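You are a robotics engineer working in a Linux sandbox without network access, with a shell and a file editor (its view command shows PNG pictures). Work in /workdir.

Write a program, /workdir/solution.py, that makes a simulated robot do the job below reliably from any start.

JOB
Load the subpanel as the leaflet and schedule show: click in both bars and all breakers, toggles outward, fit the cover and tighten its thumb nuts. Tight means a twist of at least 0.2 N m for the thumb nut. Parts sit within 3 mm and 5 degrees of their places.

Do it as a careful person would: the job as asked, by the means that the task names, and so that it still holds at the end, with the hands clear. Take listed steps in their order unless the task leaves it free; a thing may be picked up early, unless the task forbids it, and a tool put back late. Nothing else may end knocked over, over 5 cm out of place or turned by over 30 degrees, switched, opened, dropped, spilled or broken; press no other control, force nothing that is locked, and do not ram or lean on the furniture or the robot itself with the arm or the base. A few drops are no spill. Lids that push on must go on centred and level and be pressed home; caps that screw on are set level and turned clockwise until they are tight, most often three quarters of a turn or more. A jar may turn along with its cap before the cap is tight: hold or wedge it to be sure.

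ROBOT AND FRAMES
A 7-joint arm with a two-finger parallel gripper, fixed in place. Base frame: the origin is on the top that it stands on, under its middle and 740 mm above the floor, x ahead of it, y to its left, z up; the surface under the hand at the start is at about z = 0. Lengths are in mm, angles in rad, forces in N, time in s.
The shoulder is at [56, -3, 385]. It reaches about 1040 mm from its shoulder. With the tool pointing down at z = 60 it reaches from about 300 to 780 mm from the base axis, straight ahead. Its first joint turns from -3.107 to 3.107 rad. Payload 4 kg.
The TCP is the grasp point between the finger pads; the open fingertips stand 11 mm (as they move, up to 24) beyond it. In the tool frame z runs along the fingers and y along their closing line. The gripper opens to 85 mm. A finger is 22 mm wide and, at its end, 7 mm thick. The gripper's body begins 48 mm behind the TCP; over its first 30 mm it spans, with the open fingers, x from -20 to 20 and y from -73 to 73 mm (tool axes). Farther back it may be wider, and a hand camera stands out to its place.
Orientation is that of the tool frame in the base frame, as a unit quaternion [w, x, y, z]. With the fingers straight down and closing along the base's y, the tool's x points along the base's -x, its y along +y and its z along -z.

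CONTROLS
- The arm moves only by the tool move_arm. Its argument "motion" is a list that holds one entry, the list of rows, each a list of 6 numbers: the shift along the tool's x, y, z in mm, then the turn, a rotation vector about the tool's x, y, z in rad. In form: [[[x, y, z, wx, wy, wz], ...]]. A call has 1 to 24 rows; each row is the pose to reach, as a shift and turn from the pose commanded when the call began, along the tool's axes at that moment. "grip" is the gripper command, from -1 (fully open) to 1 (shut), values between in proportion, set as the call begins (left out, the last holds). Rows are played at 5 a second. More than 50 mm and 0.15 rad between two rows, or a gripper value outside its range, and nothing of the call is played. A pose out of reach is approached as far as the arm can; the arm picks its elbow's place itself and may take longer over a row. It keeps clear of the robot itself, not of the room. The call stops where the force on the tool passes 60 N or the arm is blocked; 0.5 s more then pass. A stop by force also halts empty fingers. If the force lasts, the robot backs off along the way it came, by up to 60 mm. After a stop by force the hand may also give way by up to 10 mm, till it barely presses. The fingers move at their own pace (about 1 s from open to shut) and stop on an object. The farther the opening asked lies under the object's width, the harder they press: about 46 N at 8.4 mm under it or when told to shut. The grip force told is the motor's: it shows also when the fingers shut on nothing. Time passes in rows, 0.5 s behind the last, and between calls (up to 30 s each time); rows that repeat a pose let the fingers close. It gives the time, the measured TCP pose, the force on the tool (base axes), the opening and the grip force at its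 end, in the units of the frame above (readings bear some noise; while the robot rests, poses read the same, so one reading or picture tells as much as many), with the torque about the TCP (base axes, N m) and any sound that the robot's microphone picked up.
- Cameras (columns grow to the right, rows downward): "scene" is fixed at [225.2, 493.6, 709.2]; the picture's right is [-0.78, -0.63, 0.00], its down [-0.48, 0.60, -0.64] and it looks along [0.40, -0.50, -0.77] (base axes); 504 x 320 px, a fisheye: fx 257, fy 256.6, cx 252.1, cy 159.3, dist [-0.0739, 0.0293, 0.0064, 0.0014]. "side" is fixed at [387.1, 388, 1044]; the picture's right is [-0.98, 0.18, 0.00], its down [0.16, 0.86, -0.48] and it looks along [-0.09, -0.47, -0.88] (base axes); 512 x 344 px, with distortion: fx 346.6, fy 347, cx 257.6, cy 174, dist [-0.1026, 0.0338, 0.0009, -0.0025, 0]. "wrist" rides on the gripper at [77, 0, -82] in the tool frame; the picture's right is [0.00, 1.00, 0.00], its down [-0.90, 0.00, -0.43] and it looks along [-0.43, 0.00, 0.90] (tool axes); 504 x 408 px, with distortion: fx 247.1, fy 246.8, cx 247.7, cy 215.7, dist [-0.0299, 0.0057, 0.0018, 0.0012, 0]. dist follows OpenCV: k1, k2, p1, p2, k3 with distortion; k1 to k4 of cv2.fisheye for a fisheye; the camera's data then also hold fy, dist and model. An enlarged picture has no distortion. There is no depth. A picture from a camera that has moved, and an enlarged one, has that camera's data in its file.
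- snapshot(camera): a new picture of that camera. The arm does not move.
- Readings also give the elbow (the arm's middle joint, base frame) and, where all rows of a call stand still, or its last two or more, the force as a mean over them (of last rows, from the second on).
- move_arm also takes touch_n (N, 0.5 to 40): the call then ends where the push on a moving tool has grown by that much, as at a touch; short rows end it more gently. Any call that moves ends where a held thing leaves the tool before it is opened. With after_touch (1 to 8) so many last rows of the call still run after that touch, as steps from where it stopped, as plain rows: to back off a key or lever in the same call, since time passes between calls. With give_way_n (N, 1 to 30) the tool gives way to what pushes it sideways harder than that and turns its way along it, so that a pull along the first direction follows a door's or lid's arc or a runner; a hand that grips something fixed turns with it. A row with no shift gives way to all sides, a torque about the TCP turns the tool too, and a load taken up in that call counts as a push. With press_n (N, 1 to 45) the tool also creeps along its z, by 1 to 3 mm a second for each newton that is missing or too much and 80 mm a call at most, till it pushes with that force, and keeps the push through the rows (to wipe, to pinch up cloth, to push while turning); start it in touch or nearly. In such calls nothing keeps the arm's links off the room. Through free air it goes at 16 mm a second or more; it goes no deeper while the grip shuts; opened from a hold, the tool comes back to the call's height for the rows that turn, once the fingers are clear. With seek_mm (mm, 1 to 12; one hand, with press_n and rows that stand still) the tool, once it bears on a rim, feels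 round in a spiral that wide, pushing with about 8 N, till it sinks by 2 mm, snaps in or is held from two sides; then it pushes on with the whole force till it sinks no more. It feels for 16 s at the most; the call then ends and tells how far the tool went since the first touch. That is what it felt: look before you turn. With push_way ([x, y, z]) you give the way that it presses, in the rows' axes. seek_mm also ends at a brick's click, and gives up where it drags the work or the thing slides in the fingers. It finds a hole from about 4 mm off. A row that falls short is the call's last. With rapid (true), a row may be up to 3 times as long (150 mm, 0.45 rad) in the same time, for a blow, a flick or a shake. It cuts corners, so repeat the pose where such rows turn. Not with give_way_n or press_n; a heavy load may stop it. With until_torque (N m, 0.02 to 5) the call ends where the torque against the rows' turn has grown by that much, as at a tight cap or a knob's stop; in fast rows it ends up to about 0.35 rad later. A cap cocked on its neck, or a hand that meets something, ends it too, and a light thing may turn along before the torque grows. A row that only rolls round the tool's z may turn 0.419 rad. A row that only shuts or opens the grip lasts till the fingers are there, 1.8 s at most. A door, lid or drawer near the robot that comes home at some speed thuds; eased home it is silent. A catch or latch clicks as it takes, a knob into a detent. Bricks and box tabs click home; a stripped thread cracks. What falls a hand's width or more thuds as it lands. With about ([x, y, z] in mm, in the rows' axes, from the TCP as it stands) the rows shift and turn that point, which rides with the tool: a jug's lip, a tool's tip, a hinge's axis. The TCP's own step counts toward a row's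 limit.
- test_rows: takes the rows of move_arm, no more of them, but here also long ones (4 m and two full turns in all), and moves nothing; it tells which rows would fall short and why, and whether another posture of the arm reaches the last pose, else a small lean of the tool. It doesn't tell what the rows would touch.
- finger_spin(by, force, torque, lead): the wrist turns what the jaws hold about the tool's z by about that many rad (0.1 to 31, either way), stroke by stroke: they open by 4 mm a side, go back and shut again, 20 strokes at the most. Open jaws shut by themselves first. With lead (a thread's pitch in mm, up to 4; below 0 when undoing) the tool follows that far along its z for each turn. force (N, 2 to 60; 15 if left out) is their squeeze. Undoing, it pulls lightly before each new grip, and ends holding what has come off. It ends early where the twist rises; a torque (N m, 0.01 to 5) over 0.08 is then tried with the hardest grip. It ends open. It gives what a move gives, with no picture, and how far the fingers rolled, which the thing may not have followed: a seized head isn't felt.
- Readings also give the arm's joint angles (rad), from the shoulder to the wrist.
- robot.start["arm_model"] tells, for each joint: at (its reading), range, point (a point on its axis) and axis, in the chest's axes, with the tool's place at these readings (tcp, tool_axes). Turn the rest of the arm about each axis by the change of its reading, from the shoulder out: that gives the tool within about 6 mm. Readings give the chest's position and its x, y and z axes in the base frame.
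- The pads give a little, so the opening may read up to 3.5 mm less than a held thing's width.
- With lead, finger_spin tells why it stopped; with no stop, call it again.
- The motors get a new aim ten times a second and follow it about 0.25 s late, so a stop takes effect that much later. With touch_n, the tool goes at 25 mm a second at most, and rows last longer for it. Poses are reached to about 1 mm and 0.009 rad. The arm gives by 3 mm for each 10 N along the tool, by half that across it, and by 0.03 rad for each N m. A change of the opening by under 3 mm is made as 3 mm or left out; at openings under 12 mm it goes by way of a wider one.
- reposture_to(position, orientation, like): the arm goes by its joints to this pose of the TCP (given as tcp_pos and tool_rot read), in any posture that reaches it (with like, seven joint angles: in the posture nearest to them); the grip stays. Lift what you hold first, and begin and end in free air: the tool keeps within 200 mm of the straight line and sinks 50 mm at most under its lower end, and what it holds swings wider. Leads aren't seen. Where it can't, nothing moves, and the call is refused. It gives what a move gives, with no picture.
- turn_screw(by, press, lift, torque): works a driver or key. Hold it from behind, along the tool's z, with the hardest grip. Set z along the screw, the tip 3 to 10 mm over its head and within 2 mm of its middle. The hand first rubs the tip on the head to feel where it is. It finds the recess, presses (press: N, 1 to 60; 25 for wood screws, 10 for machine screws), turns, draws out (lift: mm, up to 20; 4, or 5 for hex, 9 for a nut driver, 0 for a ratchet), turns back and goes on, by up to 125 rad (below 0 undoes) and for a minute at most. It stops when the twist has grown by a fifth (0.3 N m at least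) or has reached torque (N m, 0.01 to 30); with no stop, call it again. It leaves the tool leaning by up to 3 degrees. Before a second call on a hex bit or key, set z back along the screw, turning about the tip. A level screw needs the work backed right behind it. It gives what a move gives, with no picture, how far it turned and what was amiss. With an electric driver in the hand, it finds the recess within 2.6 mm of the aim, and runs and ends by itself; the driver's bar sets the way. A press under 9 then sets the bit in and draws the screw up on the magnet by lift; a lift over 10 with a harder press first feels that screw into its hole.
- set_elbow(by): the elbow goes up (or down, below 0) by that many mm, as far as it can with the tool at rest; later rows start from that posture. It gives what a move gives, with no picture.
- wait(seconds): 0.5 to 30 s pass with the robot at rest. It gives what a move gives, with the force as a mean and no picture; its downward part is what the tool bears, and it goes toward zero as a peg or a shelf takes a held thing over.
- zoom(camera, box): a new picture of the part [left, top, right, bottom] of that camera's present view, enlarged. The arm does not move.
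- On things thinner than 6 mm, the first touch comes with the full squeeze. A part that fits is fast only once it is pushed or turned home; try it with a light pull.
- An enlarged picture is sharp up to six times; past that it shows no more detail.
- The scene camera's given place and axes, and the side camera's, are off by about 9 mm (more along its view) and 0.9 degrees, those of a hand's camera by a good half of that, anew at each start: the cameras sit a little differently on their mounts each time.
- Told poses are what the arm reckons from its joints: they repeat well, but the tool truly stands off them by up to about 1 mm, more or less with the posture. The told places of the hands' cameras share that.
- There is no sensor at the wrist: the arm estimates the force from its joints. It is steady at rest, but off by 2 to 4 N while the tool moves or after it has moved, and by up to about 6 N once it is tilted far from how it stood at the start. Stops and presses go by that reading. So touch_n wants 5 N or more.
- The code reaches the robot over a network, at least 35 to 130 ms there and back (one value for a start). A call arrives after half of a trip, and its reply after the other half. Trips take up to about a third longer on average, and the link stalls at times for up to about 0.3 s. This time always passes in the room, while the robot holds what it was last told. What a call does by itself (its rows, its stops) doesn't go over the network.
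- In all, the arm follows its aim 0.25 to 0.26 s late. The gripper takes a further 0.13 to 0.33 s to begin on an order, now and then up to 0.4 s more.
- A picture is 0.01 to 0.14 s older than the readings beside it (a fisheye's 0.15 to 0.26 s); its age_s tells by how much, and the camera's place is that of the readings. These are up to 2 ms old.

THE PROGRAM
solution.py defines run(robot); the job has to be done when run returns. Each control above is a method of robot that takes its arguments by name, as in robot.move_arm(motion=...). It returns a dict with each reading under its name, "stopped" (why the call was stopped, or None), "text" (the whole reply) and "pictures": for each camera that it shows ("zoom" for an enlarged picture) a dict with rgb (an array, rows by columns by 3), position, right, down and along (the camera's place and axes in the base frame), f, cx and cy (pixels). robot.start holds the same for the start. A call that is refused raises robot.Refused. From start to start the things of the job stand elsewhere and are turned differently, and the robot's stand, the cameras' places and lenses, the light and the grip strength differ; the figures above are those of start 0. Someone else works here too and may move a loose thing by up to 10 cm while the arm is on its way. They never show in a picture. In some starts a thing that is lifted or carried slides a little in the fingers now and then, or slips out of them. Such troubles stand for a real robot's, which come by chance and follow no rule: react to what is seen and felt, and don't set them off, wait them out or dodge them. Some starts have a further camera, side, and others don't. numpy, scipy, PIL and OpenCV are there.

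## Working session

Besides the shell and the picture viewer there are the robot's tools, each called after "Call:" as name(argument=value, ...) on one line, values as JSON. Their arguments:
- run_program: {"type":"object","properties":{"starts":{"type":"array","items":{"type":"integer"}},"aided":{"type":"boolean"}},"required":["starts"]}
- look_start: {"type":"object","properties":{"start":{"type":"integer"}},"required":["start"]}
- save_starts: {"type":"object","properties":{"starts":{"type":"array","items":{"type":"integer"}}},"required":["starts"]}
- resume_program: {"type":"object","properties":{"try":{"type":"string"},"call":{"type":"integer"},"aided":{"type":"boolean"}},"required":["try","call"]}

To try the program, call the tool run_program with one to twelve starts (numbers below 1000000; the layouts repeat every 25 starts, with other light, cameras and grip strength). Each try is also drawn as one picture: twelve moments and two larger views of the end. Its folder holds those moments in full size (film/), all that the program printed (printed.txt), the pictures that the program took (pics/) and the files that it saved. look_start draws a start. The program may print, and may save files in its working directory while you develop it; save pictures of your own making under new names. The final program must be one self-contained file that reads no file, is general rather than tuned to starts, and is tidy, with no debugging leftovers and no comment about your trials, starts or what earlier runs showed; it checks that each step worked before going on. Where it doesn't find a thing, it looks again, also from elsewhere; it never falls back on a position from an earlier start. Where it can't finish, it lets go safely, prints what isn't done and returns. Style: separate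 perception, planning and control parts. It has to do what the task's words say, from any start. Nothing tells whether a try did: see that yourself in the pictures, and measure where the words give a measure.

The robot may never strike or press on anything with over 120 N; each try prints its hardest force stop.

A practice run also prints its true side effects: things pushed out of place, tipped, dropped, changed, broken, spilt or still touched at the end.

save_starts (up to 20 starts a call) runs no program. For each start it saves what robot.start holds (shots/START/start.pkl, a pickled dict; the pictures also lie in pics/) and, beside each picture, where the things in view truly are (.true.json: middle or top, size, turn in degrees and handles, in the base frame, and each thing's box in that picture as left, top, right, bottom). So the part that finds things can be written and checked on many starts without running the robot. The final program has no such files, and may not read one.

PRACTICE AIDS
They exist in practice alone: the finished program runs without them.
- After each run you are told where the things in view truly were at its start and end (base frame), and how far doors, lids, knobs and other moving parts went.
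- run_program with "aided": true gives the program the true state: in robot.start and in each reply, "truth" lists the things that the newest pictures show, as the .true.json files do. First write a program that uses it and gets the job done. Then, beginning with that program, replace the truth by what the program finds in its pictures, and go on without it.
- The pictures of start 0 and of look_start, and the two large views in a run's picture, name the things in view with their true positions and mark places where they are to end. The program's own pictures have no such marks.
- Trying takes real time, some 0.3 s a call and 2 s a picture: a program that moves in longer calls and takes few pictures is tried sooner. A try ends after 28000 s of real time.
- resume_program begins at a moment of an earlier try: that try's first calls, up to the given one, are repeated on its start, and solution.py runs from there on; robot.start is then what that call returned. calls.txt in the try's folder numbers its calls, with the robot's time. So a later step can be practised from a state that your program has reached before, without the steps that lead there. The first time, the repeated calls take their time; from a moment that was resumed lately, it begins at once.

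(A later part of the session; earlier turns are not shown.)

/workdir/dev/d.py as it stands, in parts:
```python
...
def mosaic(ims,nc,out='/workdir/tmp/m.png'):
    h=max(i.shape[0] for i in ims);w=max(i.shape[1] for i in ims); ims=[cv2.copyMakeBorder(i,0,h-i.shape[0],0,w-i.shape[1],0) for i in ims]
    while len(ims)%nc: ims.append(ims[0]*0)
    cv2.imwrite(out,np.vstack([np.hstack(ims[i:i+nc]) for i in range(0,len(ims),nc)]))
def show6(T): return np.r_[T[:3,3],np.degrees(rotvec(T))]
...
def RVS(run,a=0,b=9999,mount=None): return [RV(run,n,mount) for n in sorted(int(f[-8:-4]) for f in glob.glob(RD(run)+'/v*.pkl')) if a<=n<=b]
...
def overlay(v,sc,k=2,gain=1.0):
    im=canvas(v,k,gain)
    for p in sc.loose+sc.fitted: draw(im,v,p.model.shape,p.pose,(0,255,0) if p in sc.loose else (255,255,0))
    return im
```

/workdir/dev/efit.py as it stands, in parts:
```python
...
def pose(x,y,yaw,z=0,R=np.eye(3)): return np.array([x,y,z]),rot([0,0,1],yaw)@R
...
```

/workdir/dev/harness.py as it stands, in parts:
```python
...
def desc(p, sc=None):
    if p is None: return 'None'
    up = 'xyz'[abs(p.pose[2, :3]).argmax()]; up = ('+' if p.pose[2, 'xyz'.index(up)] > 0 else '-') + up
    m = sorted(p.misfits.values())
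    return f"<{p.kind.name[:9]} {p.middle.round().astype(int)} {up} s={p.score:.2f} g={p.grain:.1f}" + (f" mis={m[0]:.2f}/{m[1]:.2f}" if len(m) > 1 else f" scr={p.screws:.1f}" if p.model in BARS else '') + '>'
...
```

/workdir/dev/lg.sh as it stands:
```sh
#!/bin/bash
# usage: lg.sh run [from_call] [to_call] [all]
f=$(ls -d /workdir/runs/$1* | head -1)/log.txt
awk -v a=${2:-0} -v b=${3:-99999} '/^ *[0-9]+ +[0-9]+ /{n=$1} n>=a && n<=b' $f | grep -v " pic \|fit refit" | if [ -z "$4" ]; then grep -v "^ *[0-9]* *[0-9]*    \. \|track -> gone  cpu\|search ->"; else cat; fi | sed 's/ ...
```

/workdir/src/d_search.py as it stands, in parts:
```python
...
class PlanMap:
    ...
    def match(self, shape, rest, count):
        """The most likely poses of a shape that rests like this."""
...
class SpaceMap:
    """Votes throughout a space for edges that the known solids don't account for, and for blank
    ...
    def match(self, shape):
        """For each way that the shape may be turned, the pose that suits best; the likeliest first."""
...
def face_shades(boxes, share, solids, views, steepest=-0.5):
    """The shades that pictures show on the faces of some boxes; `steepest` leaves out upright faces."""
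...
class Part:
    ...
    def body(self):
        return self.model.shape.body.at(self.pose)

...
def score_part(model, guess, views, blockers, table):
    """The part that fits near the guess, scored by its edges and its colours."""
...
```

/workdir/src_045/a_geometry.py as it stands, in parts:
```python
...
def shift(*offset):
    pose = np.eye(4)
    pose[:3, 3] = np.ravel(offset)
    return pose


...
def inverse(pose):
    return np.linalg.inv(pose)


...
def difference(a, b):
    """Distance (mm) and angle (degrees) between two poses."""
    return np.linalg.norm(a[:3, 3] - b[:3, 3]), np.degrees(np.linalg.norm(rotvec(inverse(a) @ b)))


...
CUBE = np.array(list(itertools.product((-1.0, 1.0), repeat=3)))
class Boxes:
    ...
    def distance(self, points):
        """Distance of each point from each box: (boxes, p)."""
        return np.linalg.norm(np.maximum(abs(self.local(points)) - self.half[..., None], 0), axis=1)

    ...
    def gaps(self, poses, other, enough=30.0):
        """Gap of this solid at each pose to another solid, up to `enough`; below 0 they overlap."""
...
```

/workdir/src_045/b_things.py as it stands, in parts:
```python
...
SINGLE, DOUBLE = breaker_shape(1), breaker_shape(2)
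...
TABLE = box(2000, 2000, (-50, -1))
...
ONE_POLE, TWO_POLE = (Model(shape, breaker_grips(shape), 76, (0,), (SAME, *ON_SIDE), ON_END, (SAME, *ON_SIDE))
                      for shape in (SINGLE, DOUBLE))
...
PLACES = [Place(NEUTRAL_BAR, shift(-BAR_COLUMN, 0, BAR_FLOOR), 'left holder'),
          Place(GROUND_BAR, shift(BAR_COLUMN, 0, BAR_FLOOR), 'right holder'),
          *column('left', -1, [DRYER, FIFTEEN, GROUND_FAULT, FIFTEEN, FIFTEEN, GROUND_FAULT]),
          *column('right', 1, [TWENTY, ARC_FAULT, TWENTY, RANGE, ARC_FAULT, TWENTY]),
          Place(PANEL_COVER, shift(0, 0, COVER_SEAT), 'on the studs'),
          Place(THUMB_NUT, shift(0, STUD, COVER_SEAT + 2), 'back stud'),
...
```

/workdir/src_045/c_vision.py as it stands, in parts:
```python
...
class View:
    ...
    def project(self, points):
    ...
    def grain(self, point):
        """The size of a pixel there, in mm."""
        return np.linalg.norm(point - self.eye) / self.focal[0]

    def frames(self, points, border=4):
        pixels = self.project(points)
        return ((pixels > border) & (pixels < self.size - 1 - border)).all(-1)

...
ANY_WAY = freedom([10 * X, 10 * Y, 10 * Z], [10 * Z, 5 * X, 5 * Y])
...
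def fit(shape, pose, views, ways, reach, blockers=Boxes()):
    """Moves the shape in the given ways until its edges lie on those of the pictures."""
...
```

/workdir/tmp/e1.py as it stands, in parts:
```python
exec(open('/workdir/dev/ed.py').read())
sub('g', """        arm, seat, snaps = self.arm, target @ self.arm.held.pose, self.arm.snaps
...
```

View /workdir/tmp/m.png

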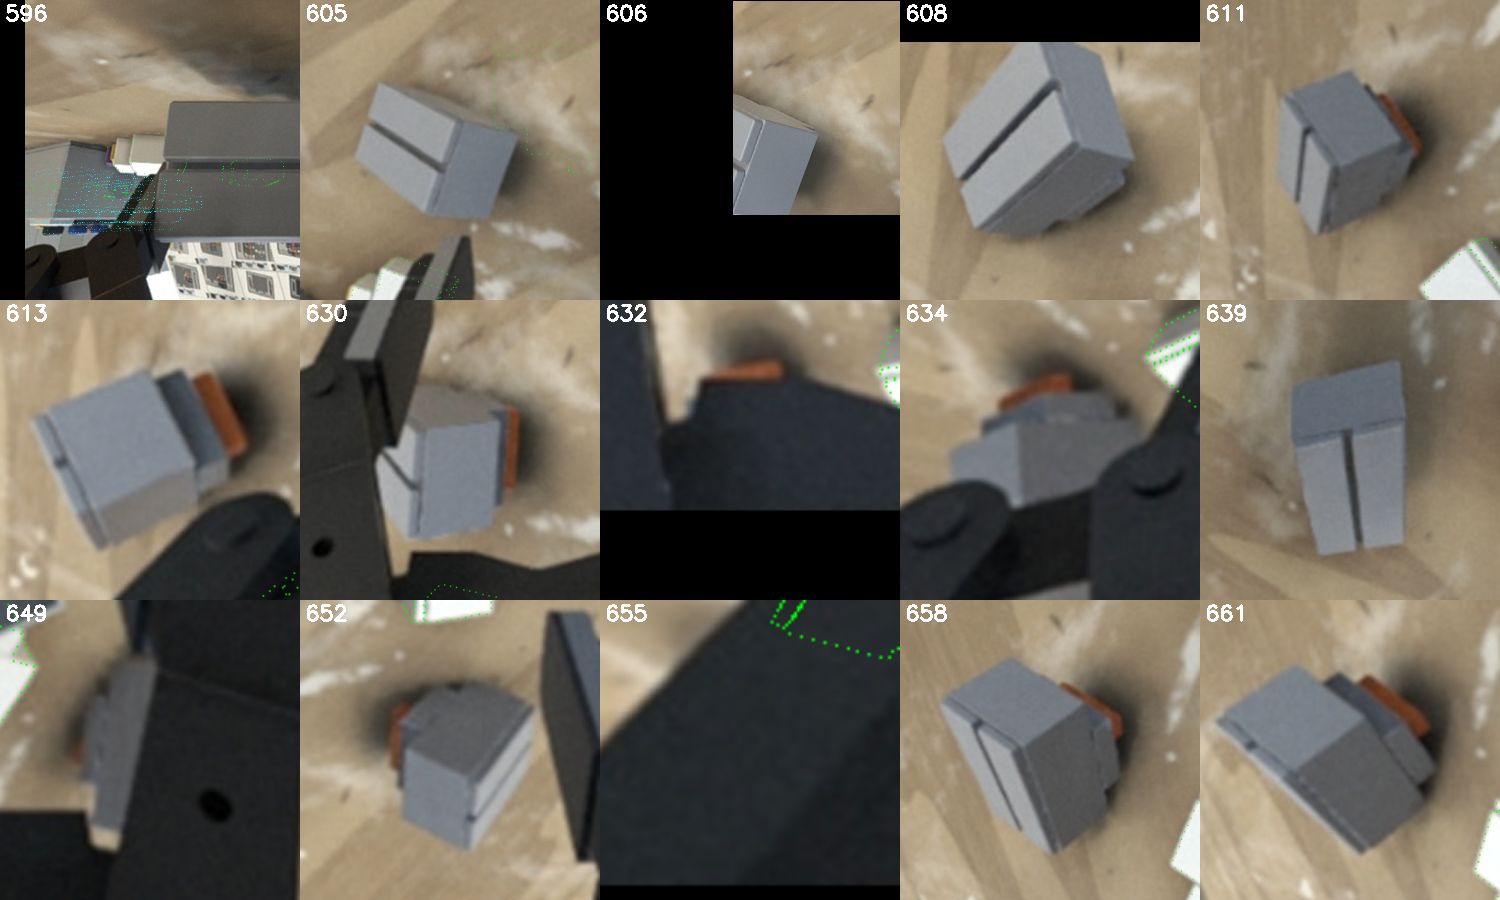

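```bash
cd /workdir && dev/lg.sh 046_start343 233 260 all | cut -c1-200 | head -50; cat > tmp/q.py <<'E'
import sys; sys.path.insert(0,'/workdir/dev'); from d import *
vs=RVS('046_start343',235,260)
print([v.n for v in vs]); sc=vs[-1].scene; print(show6(sc.panel), show6(sc.panel@PLACES[2].pose))
P=np.array([[373,290,54.]])
ims=[]
for v in vs:
    uv=v.project(P)[0]
    if v.frames(P,10)[0]:
        im=overlay(v,v.scene,2); k=2
        r=int(110/v.grain(P[0])*k); u,w=(uv*k).astype(int)
        im=cv2.copyMakeBorder(im,r,r,r,r,0)[w:w+2*r,u:u+2*r]
        im=cv2.resize(im,(360,360)); cv2.putText(im,str(v.n),(5,20),0,.7,(255,255,255),2); ims.append(im)
print(len(ims)); mosaic(ims[:12],4)
E
python tmp/q.py
```

```text
 233 511 . 3 p [491.4 -31.5 87.6] F [-1.9 0. -2.6] Tz -0.14 op 41.9 q [ 0. 0.8 0.1 1.9 -0.2 0.4 -0.8] el 681
 233 511 pick_up -> w=42 tilt=0 cpu=0.1
 234 515 . 17 p [374.2 291.7 187.8] F [ 0.3 -0.8 -0.6] Tz -0.12 op 27.5 q [ 0.7 0.6 -0. 1.9 0. 0.7 -0.8] el 739 stopped in row 14: the held thing left the tool; the commanded pose is now the
 235 516 . wait seconds=0.5 p [374.2 291.6 187.8] F [ 0.6 -0.4 -0.5] Tz -0.06 op 0.0 q [ 0.7 0.6 -0. 1.9 0. 0.7 -0.8] el 739
 235 516 SETBACK it slipped out of the fingers
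 235 516 PRINT dryer breaker, left column, place 1: it slipped out of the fingers; trying again
 235 516 recover 
 236 517 . 1 grip=0.53 p [374.2 291.6 187.8] F [ 0.6 -0.5 -0.5] Tz -0.06 op 19.8 q [ 0.7 0.6 -0. 1.9 0. 0.7 -0.8] el 739
 237 519 . 3 p [325.6 283.1 239. ] F [ 0.7 0.2 -0.6] Tz -0.1 op 19.8 q [ 1.1 0.3 0.2 2.2 0.4 0.5 -1.1] el 785
 238 521 . 1 grip=-1.0 p [325.6 283. 239.5] F [-0.6 0. -0.4] Tz -0.03 op 85.1 q [ 1.1 0.3 0.2 2.2 0.4 0.5 -1.1] el 785
 239 521 track -> gone cpu=0.1
 239 521 search -> 14 cpu=2.0
 240 524 . 3 p [325.6 300.3 309.6] F [-0.5 -0.8 0.1] Tz -0.07 op 85.1 q [ 1.2 0.3 0.2 2. 0.3 0.9 -1.4] el 791
 242 526 . 4 p [445.3 316.1 303.1] F [-0.7 0.1 -0.2] Tz -0.02 op 85.1 q [ 0.8 0.7 0.2 1.2 -0.1 1.5 -1.1] el 709
 244 529 . 9 p [331.5 378.9 296.1] F [-0.2 -0.4 0.5] Tz -0.09 op 85.1 q [ 1.2 0.6 0. 1.5 0.4 1.2 -0.7] el 742
 246 534 . 21 p [308.5 299.9 305.7] F [-0.6 0. 0.4] Tz -0.07 op 85.1 q [ 0.5 0.4 -0.7 1.9 0.4 1. 2. ] el 779
 248 538 . 14 p [374.4 161.1 280.8] F [-0.9 1.5 -1.1] Tz -0.13 op 85.1 q [-0.5 0.4 -0.5 2.2 -0.7 0.7 2.1] el 779
 249 538 fit rummage s=0.56 seen=3.18 [-0.4 0.2 -0. -0. 0. 0.1]
 250 570 . 6 p [342.2 212.1 309.5] F [-0.2 0.9 -0.6] Tz -0.04 op 85.1 q [-0.1 0.3 -0.6 1.9 -0.1 1. 1.8] el 783
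 252 572 . 6 p [419.9 201. 285.4] F [-1.3 0.5 0.9] Tz -0.18 op 85.1 q [-0. 0.6 -0.4 1.6 -0.2 1.3 1.3] el 727
 254 574 . 7 p [341.9 325.4 301.4] F [-0.5 -0.6 0.9] Tz -0.21 op 85.1 q [ 0.6 0.6 -0.4 1.4 0.2 1.4 1.2] el 730
 256 577 . 11 p [240.2 273.9 303.7] F [0.9 0.9 0.6] Tz -0.16 op 85.1 q [ 0.6 0.3 -0.8 2. 0.5 1.1 2.1] el 785
 258 582 . 17 p [311. 95.2 266. ] F [-3.3 1.9 0.6] Tz -0.39 op 85.1 q [-0.7 0.4 -0.4 2.4 -0.7 0.9 2.5] el 778
 259 582 fit rummage s=0.58 seen=3.32 [ 0.2 -0.2 0. 0. 0. -0. ]
 259 582 inspect <15 A brea [256 603 34] +z s=0.67 g=1.1 mis=0.05/1.46>
 260 615 . 12 p [286.1 564.5 194.1] F [-0.8 1. 0.7] Tz -0.11 op 85.1 q [ 0.9 0.9 -0.2 1.3 -0.2 0.9 1.3] el 663
[239, 241, 243, 245, 247, 249, 251, 253, 255, 257, 259]
[311.02 250.28   0.    -0.     0.   -89.99] [374.51 291.79  14.     0.     0.    90.01]
11
```

View /workdir/tmp/m.png

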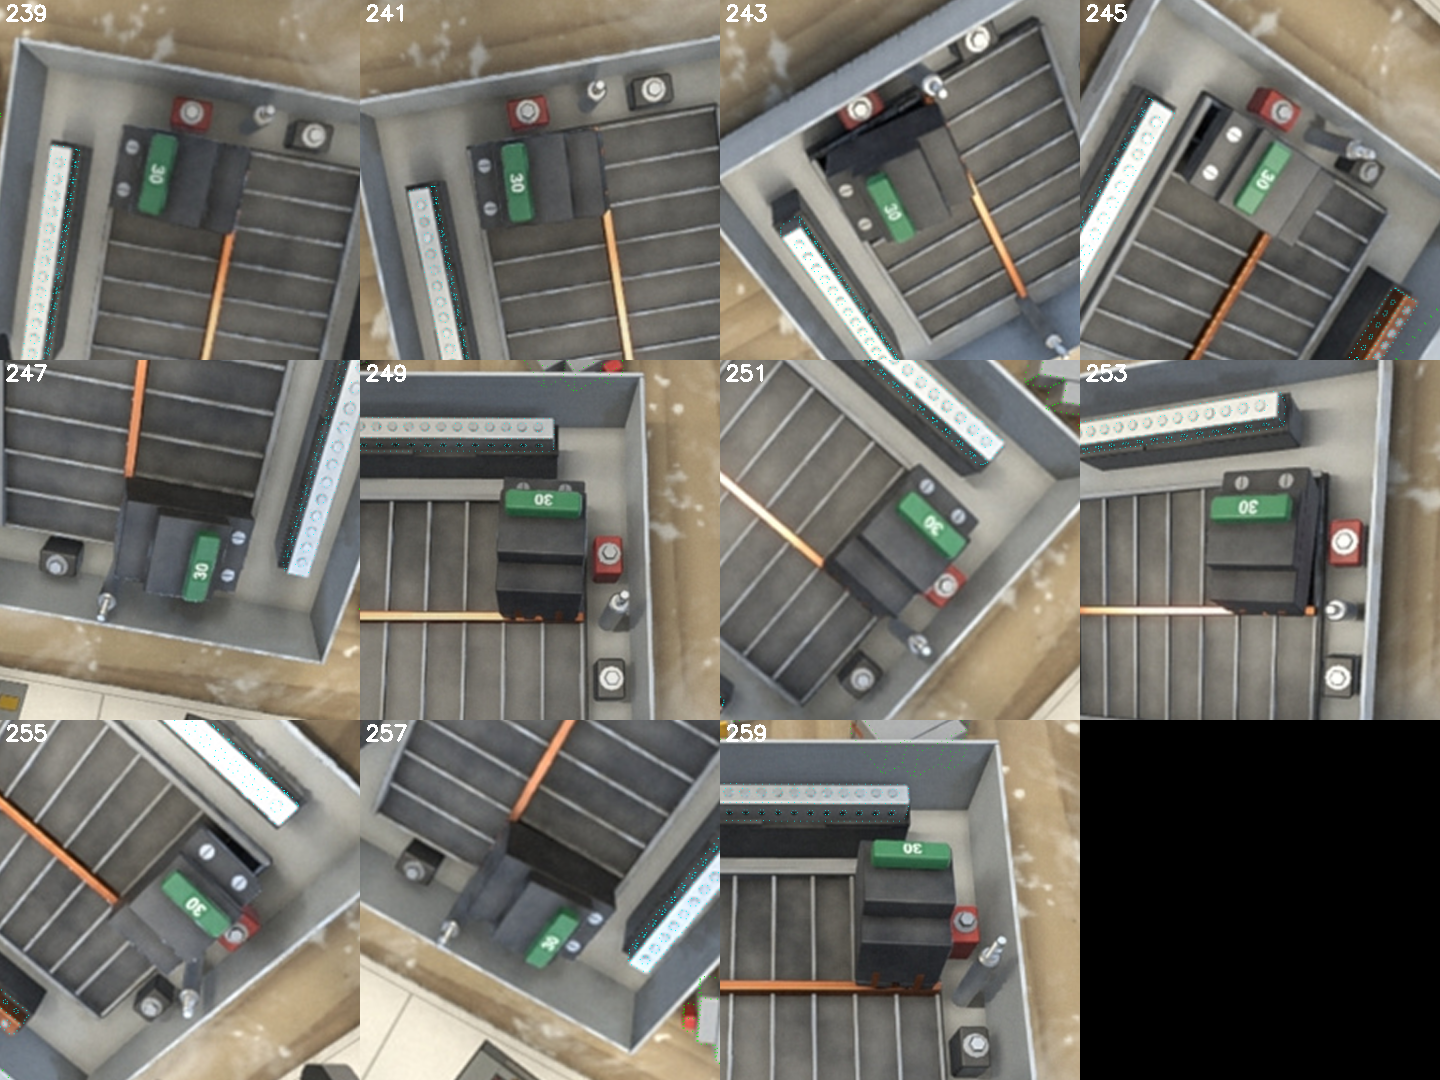

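```bash
cd /workdir && cat src/e_plan.py
```

```text
# ======================================================================================
# Planning: the arm's reach and its routes
# ======================================================================================

SHOULDER = np.array([60.0, 0.0, 384.8])
UPPER_ARM, FOREARM, WRIST = 420.8, 314.3, 309.5
NEAREST, FARTHEST = 251.0, 720.0        # the wrist's centre from the shoulder
LEAST_LEAN = 0.17                       # of the upper arm, in rad: more upright, the elbow wanders off
DOWN = turn(Y, 180) @ turn(Z, 180)      # fingers down, camera ahead


class Setback(Exception):
    """A step can't be done, or didn't work, as things stand."""


class Missing(Setback):
    """A part is nowhere to be seen."""


class Posture:
    """How the arm stands, with its elbow up, for each of many poses of the tool."""

    def __init__(self, tools):
        tools = np.reshape(tools, (-1, 4, 4))
        self.wrist = tools[:, :3, 3] - WRIST * tools[:, :3, 2]
        arm = self.wrist - SHOULDER
        self.span = np.linalg.norm(arm, axis=1)
        self.swing = np.arctan2(arm[:, 1], arm[:, 0])
        bend = np.arccos(np.clip((self.span ** 2 - UPPER_ARM ** 2 - FOREARM ** 2) / (2 * UPPER_ARM * FOREARM), -1, 1))
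        self.lean = (np.arccos(arm[:, 2] / self.span)
                     - np.arctan2(FOREARM * np.sin(bend), UPPER_ARM + FOREARM * np.cos(bend)))
        forearm = Rotation.from_euler('ZY', np.column_stack([self.swing, self.lean + bend])).as_matrix()
        self.elbow = self.wrist - FOREARM * forearm[:, :, 2]
        m = forearm.transpose(0, 2, 1) @ tools[:, :3, :3] * [-1, -1, 1]
        self.flex = np.arccos(np.clip(m[:, 2, 2], -1, 1))
        self.tuck = m[:, 0, 2]      # how far the hand bends inward; bent outward, the wrist is apt to flip over
        self.roll = -np.arctan2(m[:, 1, 0] - m[:, 0, 1], m[:, 0, 0] + m[:, 1, 1])
        self.wring = -np.arctan2(m[:, 1, 2], self.tuck) * np.minimum(1, self.flex / 0.4)

    @property
    def room(self):
        """How far the arm is from the nearest of its limits, in steps of 3 mm or 0.02 rad."""
        angles = [self.lean - LEAST_LEAN, 2.6 - abs(self.swing), 1.9 - self.flex, self.tuck + 0.1 * self.flex ** 2,
                  2.8 - abs(self.roll), 2.8 - abs(self.roll - self.wring)]
        return np.minimum(np.min(angles, axis=0) / 0.02, np.minimum(self.span - NEAREST, FARTHEST - self.span) / 3)

    def strain(self, reserve=0.0):
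        """Grows toward the joints' ends; infinite where less room is left than the reserve."""
        excess = np.maximum([abs(self.roll - self.wring) - 1.5, abs(self.wring) - 0.6, NEAREST + 15 - self.span,
                             self.span - FARTHEST + 40, 0.35 - self.lean, 0.2 - self.tuck], 0)
        return np.where(self.room > reserve, [0.33, 0.5, 2e-3, 3e-4, 10, 10] @ excess ** 2, np.inf)

    def forearm_gap(self, obstacles):
        points = np.linspace(self.wrist, self.elbow, 5).reshape(-1, 3)
        tall = obstacles[obstacles.middle[:, 2] + np.linalg.norm(obstacles.half, axis=1) > 150]
        return tall.distance(points).min(0, initial=1e3).reshape(5, -1).min(0) - 50


def within_reach(tools):
    """The tool's poses, each moved outward or inward just as far as the arm needs."""
    arm = tools[:, :3, 3] - WRIST * tools[:, :3, 2] - SHOULDER
    out = np.linalg.norm(arm[:, :2], axis=1)
    least, most = (np.sqrt(np.maximum(span ** 2 - arm[:, 2] ** 2, 0)) for span in (NEAREST, FARTHEST))
    drop = arm[:, 2] - UPPER_ARM * np.cos(LEAST_LEAN)
    least = np.maximum(least, UPPER_ARM * np.sin(LEAST_LEAN) + np.sqrt(np.maximum(FOREARM ** 2 - drop ** 2, 0)))
    tools = tools.copy()
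    tools[:, :2, 3] += unit(arm[:, :2]) * (np.clip(out, np.maximum(least, 150), most) - out)[:, None]
    return tools


def coordinates(tool):
    """A pose as swing, distance and height of the wrist, tilt against the upright, and roll."""
    wrist = tool[:3, 3] - WRIST * tool[:3, 2] - SHOULDER
    swing = np.arctan2(wrist[1], wrist[0])
    local = twist(-swing * Z) @ tool
    tilt = unit(np.cross(-Z, local[:3, 2])) * np.arccos(np.clip(-local[2, 2], -1, 1))
    roll = np.radians(bearing((twist(-tilt) @ local)[:3, 0]))
    return np.r_[swing, apply(twist(-swing * Z), tool[:3, 3] - SHOULDER), tilt[:2], roll]


def sweep(start, end, count):
    """Poses from one set of coordinates to another, both included."""
    steps = np.linspace(start, end, count)
    swing = Rotation.from_rotvec(np.outer(steps[:, 0], Z))
    tilt = Rotation.from_rotvec(np.pad(steps[:, 4:6], ((0, 0), (0, 1))))
    tools = np.tile(SAME, (count, 1, 1))
    tools[:, :3, :3] = (swing * tilt * Rotation.from_rotvec(np.outer(steps[:, 6], Z))).as_matrix() @ DOWN[:3, :3]
    tools[:, :3, 3] = swing.apply(steps[:, 1:4]) + SHOULDER
    return tools


def travel(start, end):
    """About how far the hand goes between coordinates, with turns counted as ways too."""
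    change = (end - start) * [450, 1, 1, 1, 330, 330, 200]
    return np.linalg.norm(change, axis=-1)


def plan_route(start, goal, body, obstacles):
    """Poses that take the hand, whose solid is `body`, clear of everything; and its gap at each."""
    for narrows in (10, 90):
        if route := find_route(start, goal, body, obstacles + TABLE, narrows):
            return route
    raise Setback('there is no clear route')


def find_route(start, goal, body, obstacles, narrows):
    """A route that has as little room as its ends only within `narrows` mm of them, if there is one."""
    ends = np.array([start, goal])
    end_gaps, start_room = np.minimum(body.gaps(ends, obstacles), 20) - 1.5, Posture(start).room[0]
    arm_gap = min(Posture(start).forearm_gap(obstacles)[0] - 3, 10)

    def leg(a, b):
        wanted = sweep(a, b, int(travel(a, b) / 9) + 2)
        tools = within_reach(wanted)
        offsets = np.linalg.norm(tools[:, None, :3, 3] - ends[:, :3, 3], axis=2)
        tools[offsets.min(1) < 1] = wanted[offsets.min(1) < 1]
        posture, gaps = Posture(tools), body.gaps(tools, obstacles, 40)
        needed = np.minimum((end_gaps + 0.2 * np.maximum(offsets - narrows, 0)).min(1), 20)
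        reached = (posture.room > np.minimum(start_room - 3 + offsets[:, 0] / 40, -1.5)) | (offsets[:, 0] < 25)
        clear = (gaps >= needed) & (posture.forearm_gap(obstacles) > arm_gap)
        return (tools, gaps) if (reached & clear).all() else None

    nodes = [coordinates(start), coordinates(goal)]
    for tool in (start, goal):
        offsets = [height * Z for height in (30, 70, 120, 190, 280)] + [-80 * tool[:3, 2], -160 * tool[:3, 2]]
        offsets += [110 * heading(angle) + height * Z for angle in range(0, 360, 60) for height in (20, 90)]
        stops = [coordinates(via) for via in within_reach(np.array([shift(offset) @ tool for offset in offsets]))]
        nodes += stops + [stop * [1, 1, 1, 1, 0, 0, 1] for stop in stops[1:5]] + [stops[4] * [1, 1, 1, 1, 0, 0, 0]]
    nodes = np.array(nodes)
    lengths = travel(nodes[:, None], nodes[None]) + 25
    stuck = [k for k in range(2, len(nodes)) if leg(nodes[k], nodes[k]) is None]
    lengths[stuck], lengths[:, stuck] = np.inf, np.inf
    legs = {}
    for _ in range(400):
        costs, before = dijkstra(lengths, indices=1, return_predecessors=True)
        if np.isinf(costs[0]):
            break
        node, route = 0, []
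        while node != 1:
            pair = node, before[node]
            if pair not in legs:
                legs[pair] = leg(nodes[node], nodes[before[node]])
            if legs[pair] is None:
                lengths[pair] = lengths[pair[::-1]] = np.inf
                break
            route.append(legs[pair])
            node = before[node]
        else:
            return route
    return None


def camera_poses(target, toward_eye, distance):
    """Poses of the tool that show the target from that side, in the picture's part beyond the fingers."""
    ahead = frame(target + distance * toward_eye, X, -toward_eye)
    return np.array([ahead @ turn(Z, roll) @ turn(X, -8) @ inverse(CAMERA_ON_TOOL) for roll in range(0, 360, 20)])


def lookouts(targets, sides, distance, start, opening, obstacles, blockers=Boxes(), roll=None):
    """Poses of the tool for a picture of these points, best first; `sides` are (way to the eye, drawback)."""
    middle, options = targets.mean(0), []
    for toward_eye, drawback in sides:
        tools = camera_poses(middle, toward_eye, distance)
        posture = Posture(tools)
        cost = drawback + posture.strain() + 4 * blockers.hide(targets, middle + distance * toward_eye).mean()
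        cost += (travel(coordinates(start), np.array([coordinates(tool) for tool in tools])) / 800 if roll is None
                 else 3 * abs(posture.roll - roll))
        cost[np.minimum(hand(opening).gaps(tools, obstacles + TABLE), posture.forearm_gap(obstacles)) < 25] = np.inf
        options.append((cost.min(), tools[cost.argmin()]))
    return [tool for cost, tool in sorted(options, key=lambda option: option[0]) if np.isfinite(cost)]


def overlook(swing, distance=480):
    """A pose high over everything, from which the camera sees the worktop on that side."""
    return shift(SHOULDER * X + distance * heading(swing) + 400 * Z) @ turn(Z, swing) @ turn(Y, -12) @ DOWN


def slanted(degrees, toward):
    return np.cos(np.radians(degrees)) * Z + np.sin(np.radians(degrees)) * unit(toward)


def facing(normal):
    """Sides from which to look at a face."""
    return [(slanted(slant, heading(bearing(normal) + aside)), abs(slant - 50) / 40 + abs(aside) / 40)
            for slant in (30, 40, 50, 60) for aside in (-40, -20, 0, 20, 40)] if abs(normal[2]) < 0.5 else FROM_ABOVE


def sides_near(way):
    """Sides from which to look, the better the nearer they are to this one."""
    return [(way, 0.0)] + [(side, 5 * np.linalg.norm(side - way)) for side, _ in FROM_ABOVE]


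FROM_ABOVE = [(Z, 0.0)] + [(slanted(slant, heading(angle)), slant / 40)
                           for slant in (18, 36) for angle in range(0, 360, 45)]


# ======================================================================================
# Planning: grips, and setting a part down on the way to turn it over
# ======================================================================================

APPROACH = 35.0     # the hand comes to a grip, and leaves it, along the fingers over this distance


def by_size(grips, in_panel=False):
    """Each width and opening that occurs among some grips, and which of them have it."""
    sizes = np.array([(int(grip.width), grip.opening(in_panel)) for grip in grips])
    return [(*size, (sizes == size).all(1)) for size in np.unique(sizes, axis=0).tolist()]


def grip_costs(poses, grips, obstacles, in_panel=False, leeway=0.0, hover=20.0):
    """How awkward each grip is on the part at each pose; infinite where it can't be taken.
    A grip that is already taken gets some leeway, since it is never quite as planned."""
    poses = np.reshape(poses, (-1, 4, 4))
    if not len(poses):
        return np.zeros((0, len(grips)))
    tools = poses[:, None] @ np.array([grip.pose for grip in grips])
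    backed = tools @ shift(-APPROACH * Z)
    room = np.minimum(Posture(backed).room, Posture(shift(hover * Z) @ tools).room)
    costs = np.where(room > -0.5 - leeway / 1.5, Posture(tools).strain(1 - leeway), np.inf).reshape(len(poses), -1)
    costs += np.array([grip.drawback for grip in grips]) + (5 if in_panel else 1.2) * (1 + tools[..., 2, 2])
    costs[tools[..., 2, 2] > (-0.7 if in_panel else 0.05) + 0.02 * leeway] = np.inf
    obstacles = obstacles + TABLE
    for width, opening, mine in by_size(grips, in_panel):
        for body, where in ((fingers(width), tools), (hand(opening), tools), (hand(opening), backed)):
            chosen = np.isfinite(costs) & mine
            if chosen.any():
                gaps = body.gaps(where[chosen], obstacles, 12)
                costs[chosen] += np.where(gaps > (1 if in_panel else 2) - leeway, (12 - gaps) / 30, np.inf)
    chosen = np.isfinite(costs)
    if chosen.any():
        costs[chosen] += np.where(Posture(tools[chosen]).forearm_gap(obstacles) > 15, 0, np.inf)
    return costs


def makeshift(grip, pose):
    """A grip as it is, less deep, or turned a little, and clear of the table: ways out of a tight spot."""
    turns = [(X, 0)] + [(axis, side * angle) for axis, angles in ((X, (7, 14)), (Y, (5, 10)), (Z, (6, 12, 18, 24)))
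                        for angle in angles for side in (-1, 1)]
    for (axis, angle), back in itertools.product(turns, (0, 5)):
        tool = grip.pose @ about((fingertip(grip.width) - 7) * Z, turn(axis, angle)) @ shift(-back * Z)
        skew = abs(angle) * (axis is not Y)
        variant = Grip(tool, grip.width, grip.drawback + skew / 15 + back / 10, False, 2 + skew / 2)
        rise = 1.5 - (fingers(variant.opening()) + fingers(int(grip.width))).at(pose @ tool).corners()[:, 2].min()
        if rise < 5.5:
            yield replace(variant, pose=shift(max(rise, 0) * pose[2, :3]) @ tool)


def nips(shape, pose):
    """Grips from above on any two opposite faces of a part's bulk, even if only by a corner."""
    body, grips = shape.body, []
    bulk = body[body.half.prod(1) > 0.15 * body.half.prod(1).max()]
    for (middle, half, axes), k in itertools.product(zip(bulk.middle, bulk.half, bulk.axes), range(3)):
        spans = [np.outer(np.linspace(-half[j], half[j], min(int(half[j] / 3) + 1, 13)), axes[:, j])
                 for j in (k - 1, k - 2)]
        for (sin, cos), a, b in itertools.product(map(sine_cosine, range(0, 360, 15)), *spans):
            toward_hand, tip = sin * axes[:, k - 1] + cos * axes[:, k - 2], middle + a + b
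            if pose[2, :3] @ toward_hand > 0.4 and half[k] < 39:
                lever = np.linalg.norm(tip + 10 * toward_hand - shape.middle)
                grips += pinches(axes[:, k], 2 * half[k], toward_hand, tip, 1 + lever / 20, False)
    return [replace(grip, play=2) for grip in grips]


def take_hold(grips, body):
    """Tells for each grip whether the open fingers pass a solid, and both pads then find it."""
    tools, sound = np.array([grip.pose for grip in grips]), np.zeros(len(grips), bool)
    for width, opening, mine in by_size(grips):
        pad = box(9, (width / 2 - 6, width / 2), (fingertip(width) - 30, fingertip(width) - 4))
        sound[mine] = ((fingers(opening).gaps(tools[mine], body) > 1) & (pad.gaps(tools[mine], body) < -1.5)
                       & (pad.at(turn(Z, 180)).gaps(tools[mine], body) < -1.5))
    return sound


def free_spots(scene, part, count=5):
    """Roomy spots on the table, within easy reach and not far out of the part's way."""
    grid = np.array([(x, y, 0) for x in range(-520, 521, 20) for y in range(-280, 341, 20)])
    spots = apply(scene.panel, grid)
    room = scene.solids(without=part).distance(spots + 10 * Z).min(0)
    out = np.linalg.norm(spots[:, :2] - SHOULDER[:2], axis=1)
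    detour = sum(np.linalg.norm(spots - point, axis=1) for point in (part.middle, scene.panel[:3, 3]))
    cost = detour / 400 + np.maximum(abs(out - 450) - 60, 0) / 50 + np.maximum(130 - room, 0) / 30
    cost[(room < 62) | (abs(np.arctan2(spots[:, 1], spots[:, 0] - SHOULDER[0])) > 2.1)] = np.inf
    chosen = []
    while len(chosen) < count and np.isfinite(cost.min()):
        chosen.append((spots[cost.argmin()], cost.min()))
        cost[np.linalg.norm(spots - chosen[-1][0], axis=1) < 90] = np.inf
    return chosen


class Transfer:
    """The cheapest chain of grips and stops on the table that takes a part to its place, or,
    with no place, just out of the way."""
    STOP = 2.0

    def __init__(self, scene, part, place):
        self.model, self.obstacles = part.model, scene.solids(without=part)
        self.goals = [scene.panel @ place.pose @ turn(Z, yaw) for yaw in part.model.yaws] if place else []
        stops = [(shift(spot) @ turn(Z, yaw) @ rest, cost / 3) for spot, cost in free_spots(scene, part)
                 for rest in part.model.rests(part.model.parked) for yaw in range(0, 360, 30)]
        stops = [(pose, cost) for pose, cost in stops if part.model.shape.body.gaps(pose, self.obstacles)[0] > 10]
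        self.poses = np.array(self.goals + [pose for pose, _ in stops])
        self.costs = self.costs_at_targets(self.model.grips)
        toll = np.array([0.0] * len(self.goals) + [self.STOP + cost for _, cost in stops])
        self.remaining = np.where(toll > 0, np.inf, 0) if place else toll
        for _ in range(4):
            self.once_held = (self.costs + self.remaining[:, None]).min(0)
            if place:
                self.remaining = np.where(toll > 0, toll + (self.costs + self.once_held).min(1), 0)

    def costs_at_targets(self, grips, leeway=0.0):
        unfit = [0 if grip.firm else np.inf for grip in grips]
        return np.vstack([grip_costs(self.goals, grips, self.obstacles, True, leeway, self.model.hover) + unfit,
                          grip_costs(self.poses[len(self.goals):], grips, self.obstacles, False, leeway)])

    def grips(self, part):
        """The grips that can be taken on the part as it lies, best first."""
        grips = list(self.model.grips)
        costs = grip_costs(part.pose, grips, self.obstacles)[0] + (np.inf if part.lodged else self.once_held)
        if np.isfinite(costs).sum() < 3:
            shape = self.model.shape
            others = [variant for grip in grips for variant in makeshift(grip, part.pose)] + nips(shape, part.pose)
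            now = np.where(take_hold(others, shape.body), grip_costs(part.pose, others, self.obstacles)[0], np.inf)
            best = np.argsort(now)[:400]
            others = [others[k] for k in best]
            later = (self.costs_at_targets(others, leeway=0.5) + self.remaining[:, None]).min(0, initial=np.inf)
            grips, costs = grips + others, np.r_[costs, now[best] + later + 2]
        return [grips[k] for k in np.argsort(costs) if np.isfinite(costs[k])]

    def targets(self, held):
        """Where to take the part, which is held like this, best first, and whether that is its place."""
        costs = self.costs_at_targets([held], leeway=1.5)[:, 0] + self.remaining
        return [(self.poses[k], k < len(self.goals)) for k in np.argsort(costs) if np.isfinite(costs[k])]


def longest_stroke(nut, grip, obstacles):
    """The yaw of the grip on the nut from which it can be turned farthest clockwise, and how far."""
    yaws = np.arange(360, -360, -10)
    tools = np.array([nut @ turn(Z, yaw) @ grip.pose for yaw in yaws])
    posture, best, run = Posture(tools), (0, 0), 0
    free = (hand(grip.opening()).gaps(tools, obstacles) > 1.5) & (posture.forearm_gap(obstacles) > 15)
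    free &= posture.room > 0
    for k in range(1, len(yaws)):
        run = run + 10 if free[k - 1] and free[k] else 0
        best = max(best, (run, yaws[k] + run))
    return best[::-1]


def plan_strokes(nut, obstacles):
    """The grip at which each stroke on a nut begins, and the stroke's length in degrees. That is a little
    short of a multiple of the nut's flats, so that the next stroke finds them square to the jaws."""
    grips = tilted_grips(25, 6, range(0, 41, 5), [0], lead=19)
    options = [(grip, *longest_stroke(nut, grip, obstacles)) for grip in grips]
    grip, yaw, length = max(options, key=lambda option: min(option[2], 270) / (1 + 2 * option[0].drawback))
    if length < 40:
        raise Setback('there is no room to turn the nut')
    return Grip(turn(Z, yaw) @ grip.pose, grip.width), min((length + 5) // 45, 6) * 45 - 5


def centred(nut, grip, tool):
    """Where a nut stands, given that jaws shut on it are drawn to its middle along their closing line."""
    closing = unit(tool[:3, 1] * (X + Y))
    return shift(closing * (closing @ (tool @ inverse(grip.pose) - nut)[:3, 3])) @ nut


def stroke(nut, grip, start, end):
    """The poses that turn a nut from one clockwise angle to another and follow its thread."""
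    angles = np.linspace(start, end, int(abs(end - start) / 8) + 2)
    return [nut @ shift(-angle / 360 * Z) @ turn(Z, -angle) @ grip.pose for angle in angles[1:]]
```

```bash
cd /workdir && cat dev/t_sp2.py; cat > tmp/q.py <<'E'
import sys; sys.path.insert(0,'/workdir/dev'); from d import *
vs=RVS('046_start343',241,249); sc=vs[-1].scene
shape=DOUBLE; solids=sc.solids()
g=sc.panel@PLACES[2].pose@shift(0,0,6)
for it in range(3):
    f=fit(shape,g,vs,ANY_WAY,5,solids); g=f.pose
    print(show6(inverse(sc.panel@PLACES[2].pose)@g),f.score,f.weight,f.seen,shape.body.gaps(g,solids+TABLE))
p=score_part(TWO_POLE,g,vs,solids,sc.table); print(desc(p))
sh=face_shades(p.body[:3],0.7,p.body+solids,vs); print(np.percentile((sh-sc.table)@[0,-1,0],[10,30,50,70,90]), sc.table)
spot=np.array([374,291.6,0]); space=spot+40*Z+CUBE*[150,150,40]; low,high=space.min(0),space.max(0)
solids = solids[solids.distance((low + high)[None] / 2)[:, 0] < np.linalg.norm(high - low)]
sp=SpaceMap(vs,sc.table,low,high,3.0,solids)
gs=np.array(sp.match(shape)[:3000]); gap=shape.body.gaps(gs,solids+TABLE); ok=abs(gap)<8
d=np.array([difference(x,g) for x in gs]); near=(d[:,0]<15)&(d[:,1]<20)
print('near',[(int(i),int(ok[:i].sum()),bool(ok[i]),gap[i].round(1),d[i].round(0).tolist()) for i in np.nonzero(near)[0]])
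def refit(pose): return fit(shape, fit(shape, pose, vs, ANY_WAY, 5, solids).pose, vs, ANY_WAY, 3, solids)
fits=sorted(map(refit,gs[ok][:120]),key=lambda e:-e.weight)[:10]
for f in fits: print(np.round(difference(f.pose,g)),round(f.score,2),round(f.weight),shape.body.gaps(f.pose,solids+TABLE))
E
python tmp/q.py
```

```text
import sys; sys.argv=sys.argv[:2]
from t_any3 import setup
from d import *
EXTRA=[('044_start302',414,423,FIFTEEN),('044_start302',424,433,FIFTEEN),('044_start303',245,255,DRYER),('044_start305',257,266,FIFTEEN),('044_start305',362,371,FIFTEEN),('044_start305',372,381,FIFTEEN),('044_start306',243,252,DRYER)]
for i in eval(sys.argv[1]):
    if i<23: vs,sc,kind,true=setup(i)
    else:
        r,a,b,kind=EXTRA[i-23]; vs=RVS(r,a,b); sc=vs[-1].scene
    model=kind.model; shape=model.shape; c=sc.panel[:3,3]+40*Z+CUBE*[150,150,40]; low,high=c.min(0),c.max(0)
    def refit(pose): return fit(shape, fit(shape, pose, vs, ANY_WAY, 5, solids).pose, vs, ANY_WAY, 3, solids)
    def rests(poses, leeway): return abs(shape.body.gaps(poses, solids + TABLE)) < leeway
    out=[]
    for rep in range(2):
        solids=sc.solids(); solids = solids[solids.distance((low + high)[None] / 2)[:, 0] < np.linalg.norm(high - low)]
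        space = SpaceMap(vs, sc.table, low, high, max(3.0, shape.radius / 25), solids)
        guesses = np.array(space.match(shape)[:3000])
        fits = sorted(map(refit, guesses[rests(guesses, 8)][:120]), key=lambda each: -each.weight)[:10]
        fits += [refit(each.pose @ about(shape.middle, turn(axis, 180))) for each in fits for axis in (X, Y, Z)]
        found = max((each for each in fits if rests(each.pose, 3.5)), key=lambda each: each.weight, default=None)
        if found is None: out.append('none'); break
        p=score_part(model, found.pose, vs, solids, sc.table)
        own=np.mean([fit(shape,found.pose,[v],ANY_WAY*1e-3,1.2,solids).score for v in vs])
        out.append(f'{p.middle.round().astype(int)} s={found.score:.2f} w={found.weight:.0f} p={p.score:.2f} mis={p.misfits.get(kind,0):.2f}')
        pickle.dump((found.pose,),open(f'/workdir/tmp/sp2_{i}_{rep}.pkl','wb'))
        sc.loose.append(p)
    print(i,kind.name[:8],*out,sep=' | ',flush=True)
[-6.6   1.    5.1   0.25  9.8  -2.48] 0.5599069988378669 814.9584592598756 2.3679775280898876 [-6.17]
[-6.99  1.06  5.3   0.25 10.25 -2.54] 0.5620149830497625 845.1456323049753 2.4719101123595504 [-6.26]
[-7.01  1.06  5.31  0.24 10.27 -2.55] 0.562382926697412 845.2312302290143 2.4719101123595504 [-6.27]
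<dryer bre [374 290  53] +z s=0.52 g=0.9 mis=0.16/1.75>
[0.14 0.2  0.23 0.32 0.38] [5.08 0.24 0.04]
near [(4, 2, False, np.float64(-9.1), [6.0, 18.0]), (11, 4, False, np.float64(-9.0), [5.0, 18.0]), (20, 7, True, np.float64(-5.6), [11.0, 14.0]), (31, 10, True, np.float64(-6.4), [13.0, 11.0]), (61, 16, True, np.float64(5.3), [13.0, 11.0]), (104, 31, True, np.float64(-7.8), [12.0, 12.0]), (148, 47, False, np.float64(-9.4), [8.0, 20.0]), (227, 74, True, np.float64(1.3), [14.0, 15.0]), (244, 80, True, np.float64(4.3), [14.0, 12.0]), (246, 81, True, np.float64(-0.4), [4.0, 5.0]), (338, 109, True, np.float64(-7.2), [12.0, 11.0]), (427, 130, True, np.float64(-1.3), [15.0, 15.0]), (446, 137, False, np.float64(-11.5), [6.0, 19.0]), (454, 142, True, np.float64(-7.9), [13.0, 13.0]), (499, 156, True, np.float64(-8.0), [6.0, 7.0]), (581, 179, True, np.float64(-5.6), [14.0, 18.0]), (613, 189, True, np.float64(5.4), [11.0, 7.0]), (743, 225, True, np.float64(-7.7), [13.0, 16.0]), (945, 286, False, np.float64(-11.5), [7.0, 15.0]), (972, 296, True, np.float64(5.4), [12.0, 12.0]), (1842, 552, True, np.float64(-2.2), [14.0, 19.0]), (2139, 624, True, np.float64(5.4), [12.0, 12.0]), (2455, 709, True, np.float64(-6.9), [15.0, 16.0]), (2521, 732, True, np.float64(2.5), [14.0, 19.0])]
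[0. 0.] 0.56 850 [-6.25]
[0. 0.] 0.56 835 [-6.3]
[0. 0.] 0.56 822 [-6.25]
[1. 1.] 0.53 758 [-6.04]
[3. 3.] 0.49 632 [-6.38]
[  0. 180.] 0.46 487 [-6.52]
[  0. 180.] 0.46 483 [-6.66]
[  0. 180.] 0.46 483 [-6.52]
[25. 21.] 0.36 222 [-4.97]
[29. 24.] 0.36 222 [-2.53]
```

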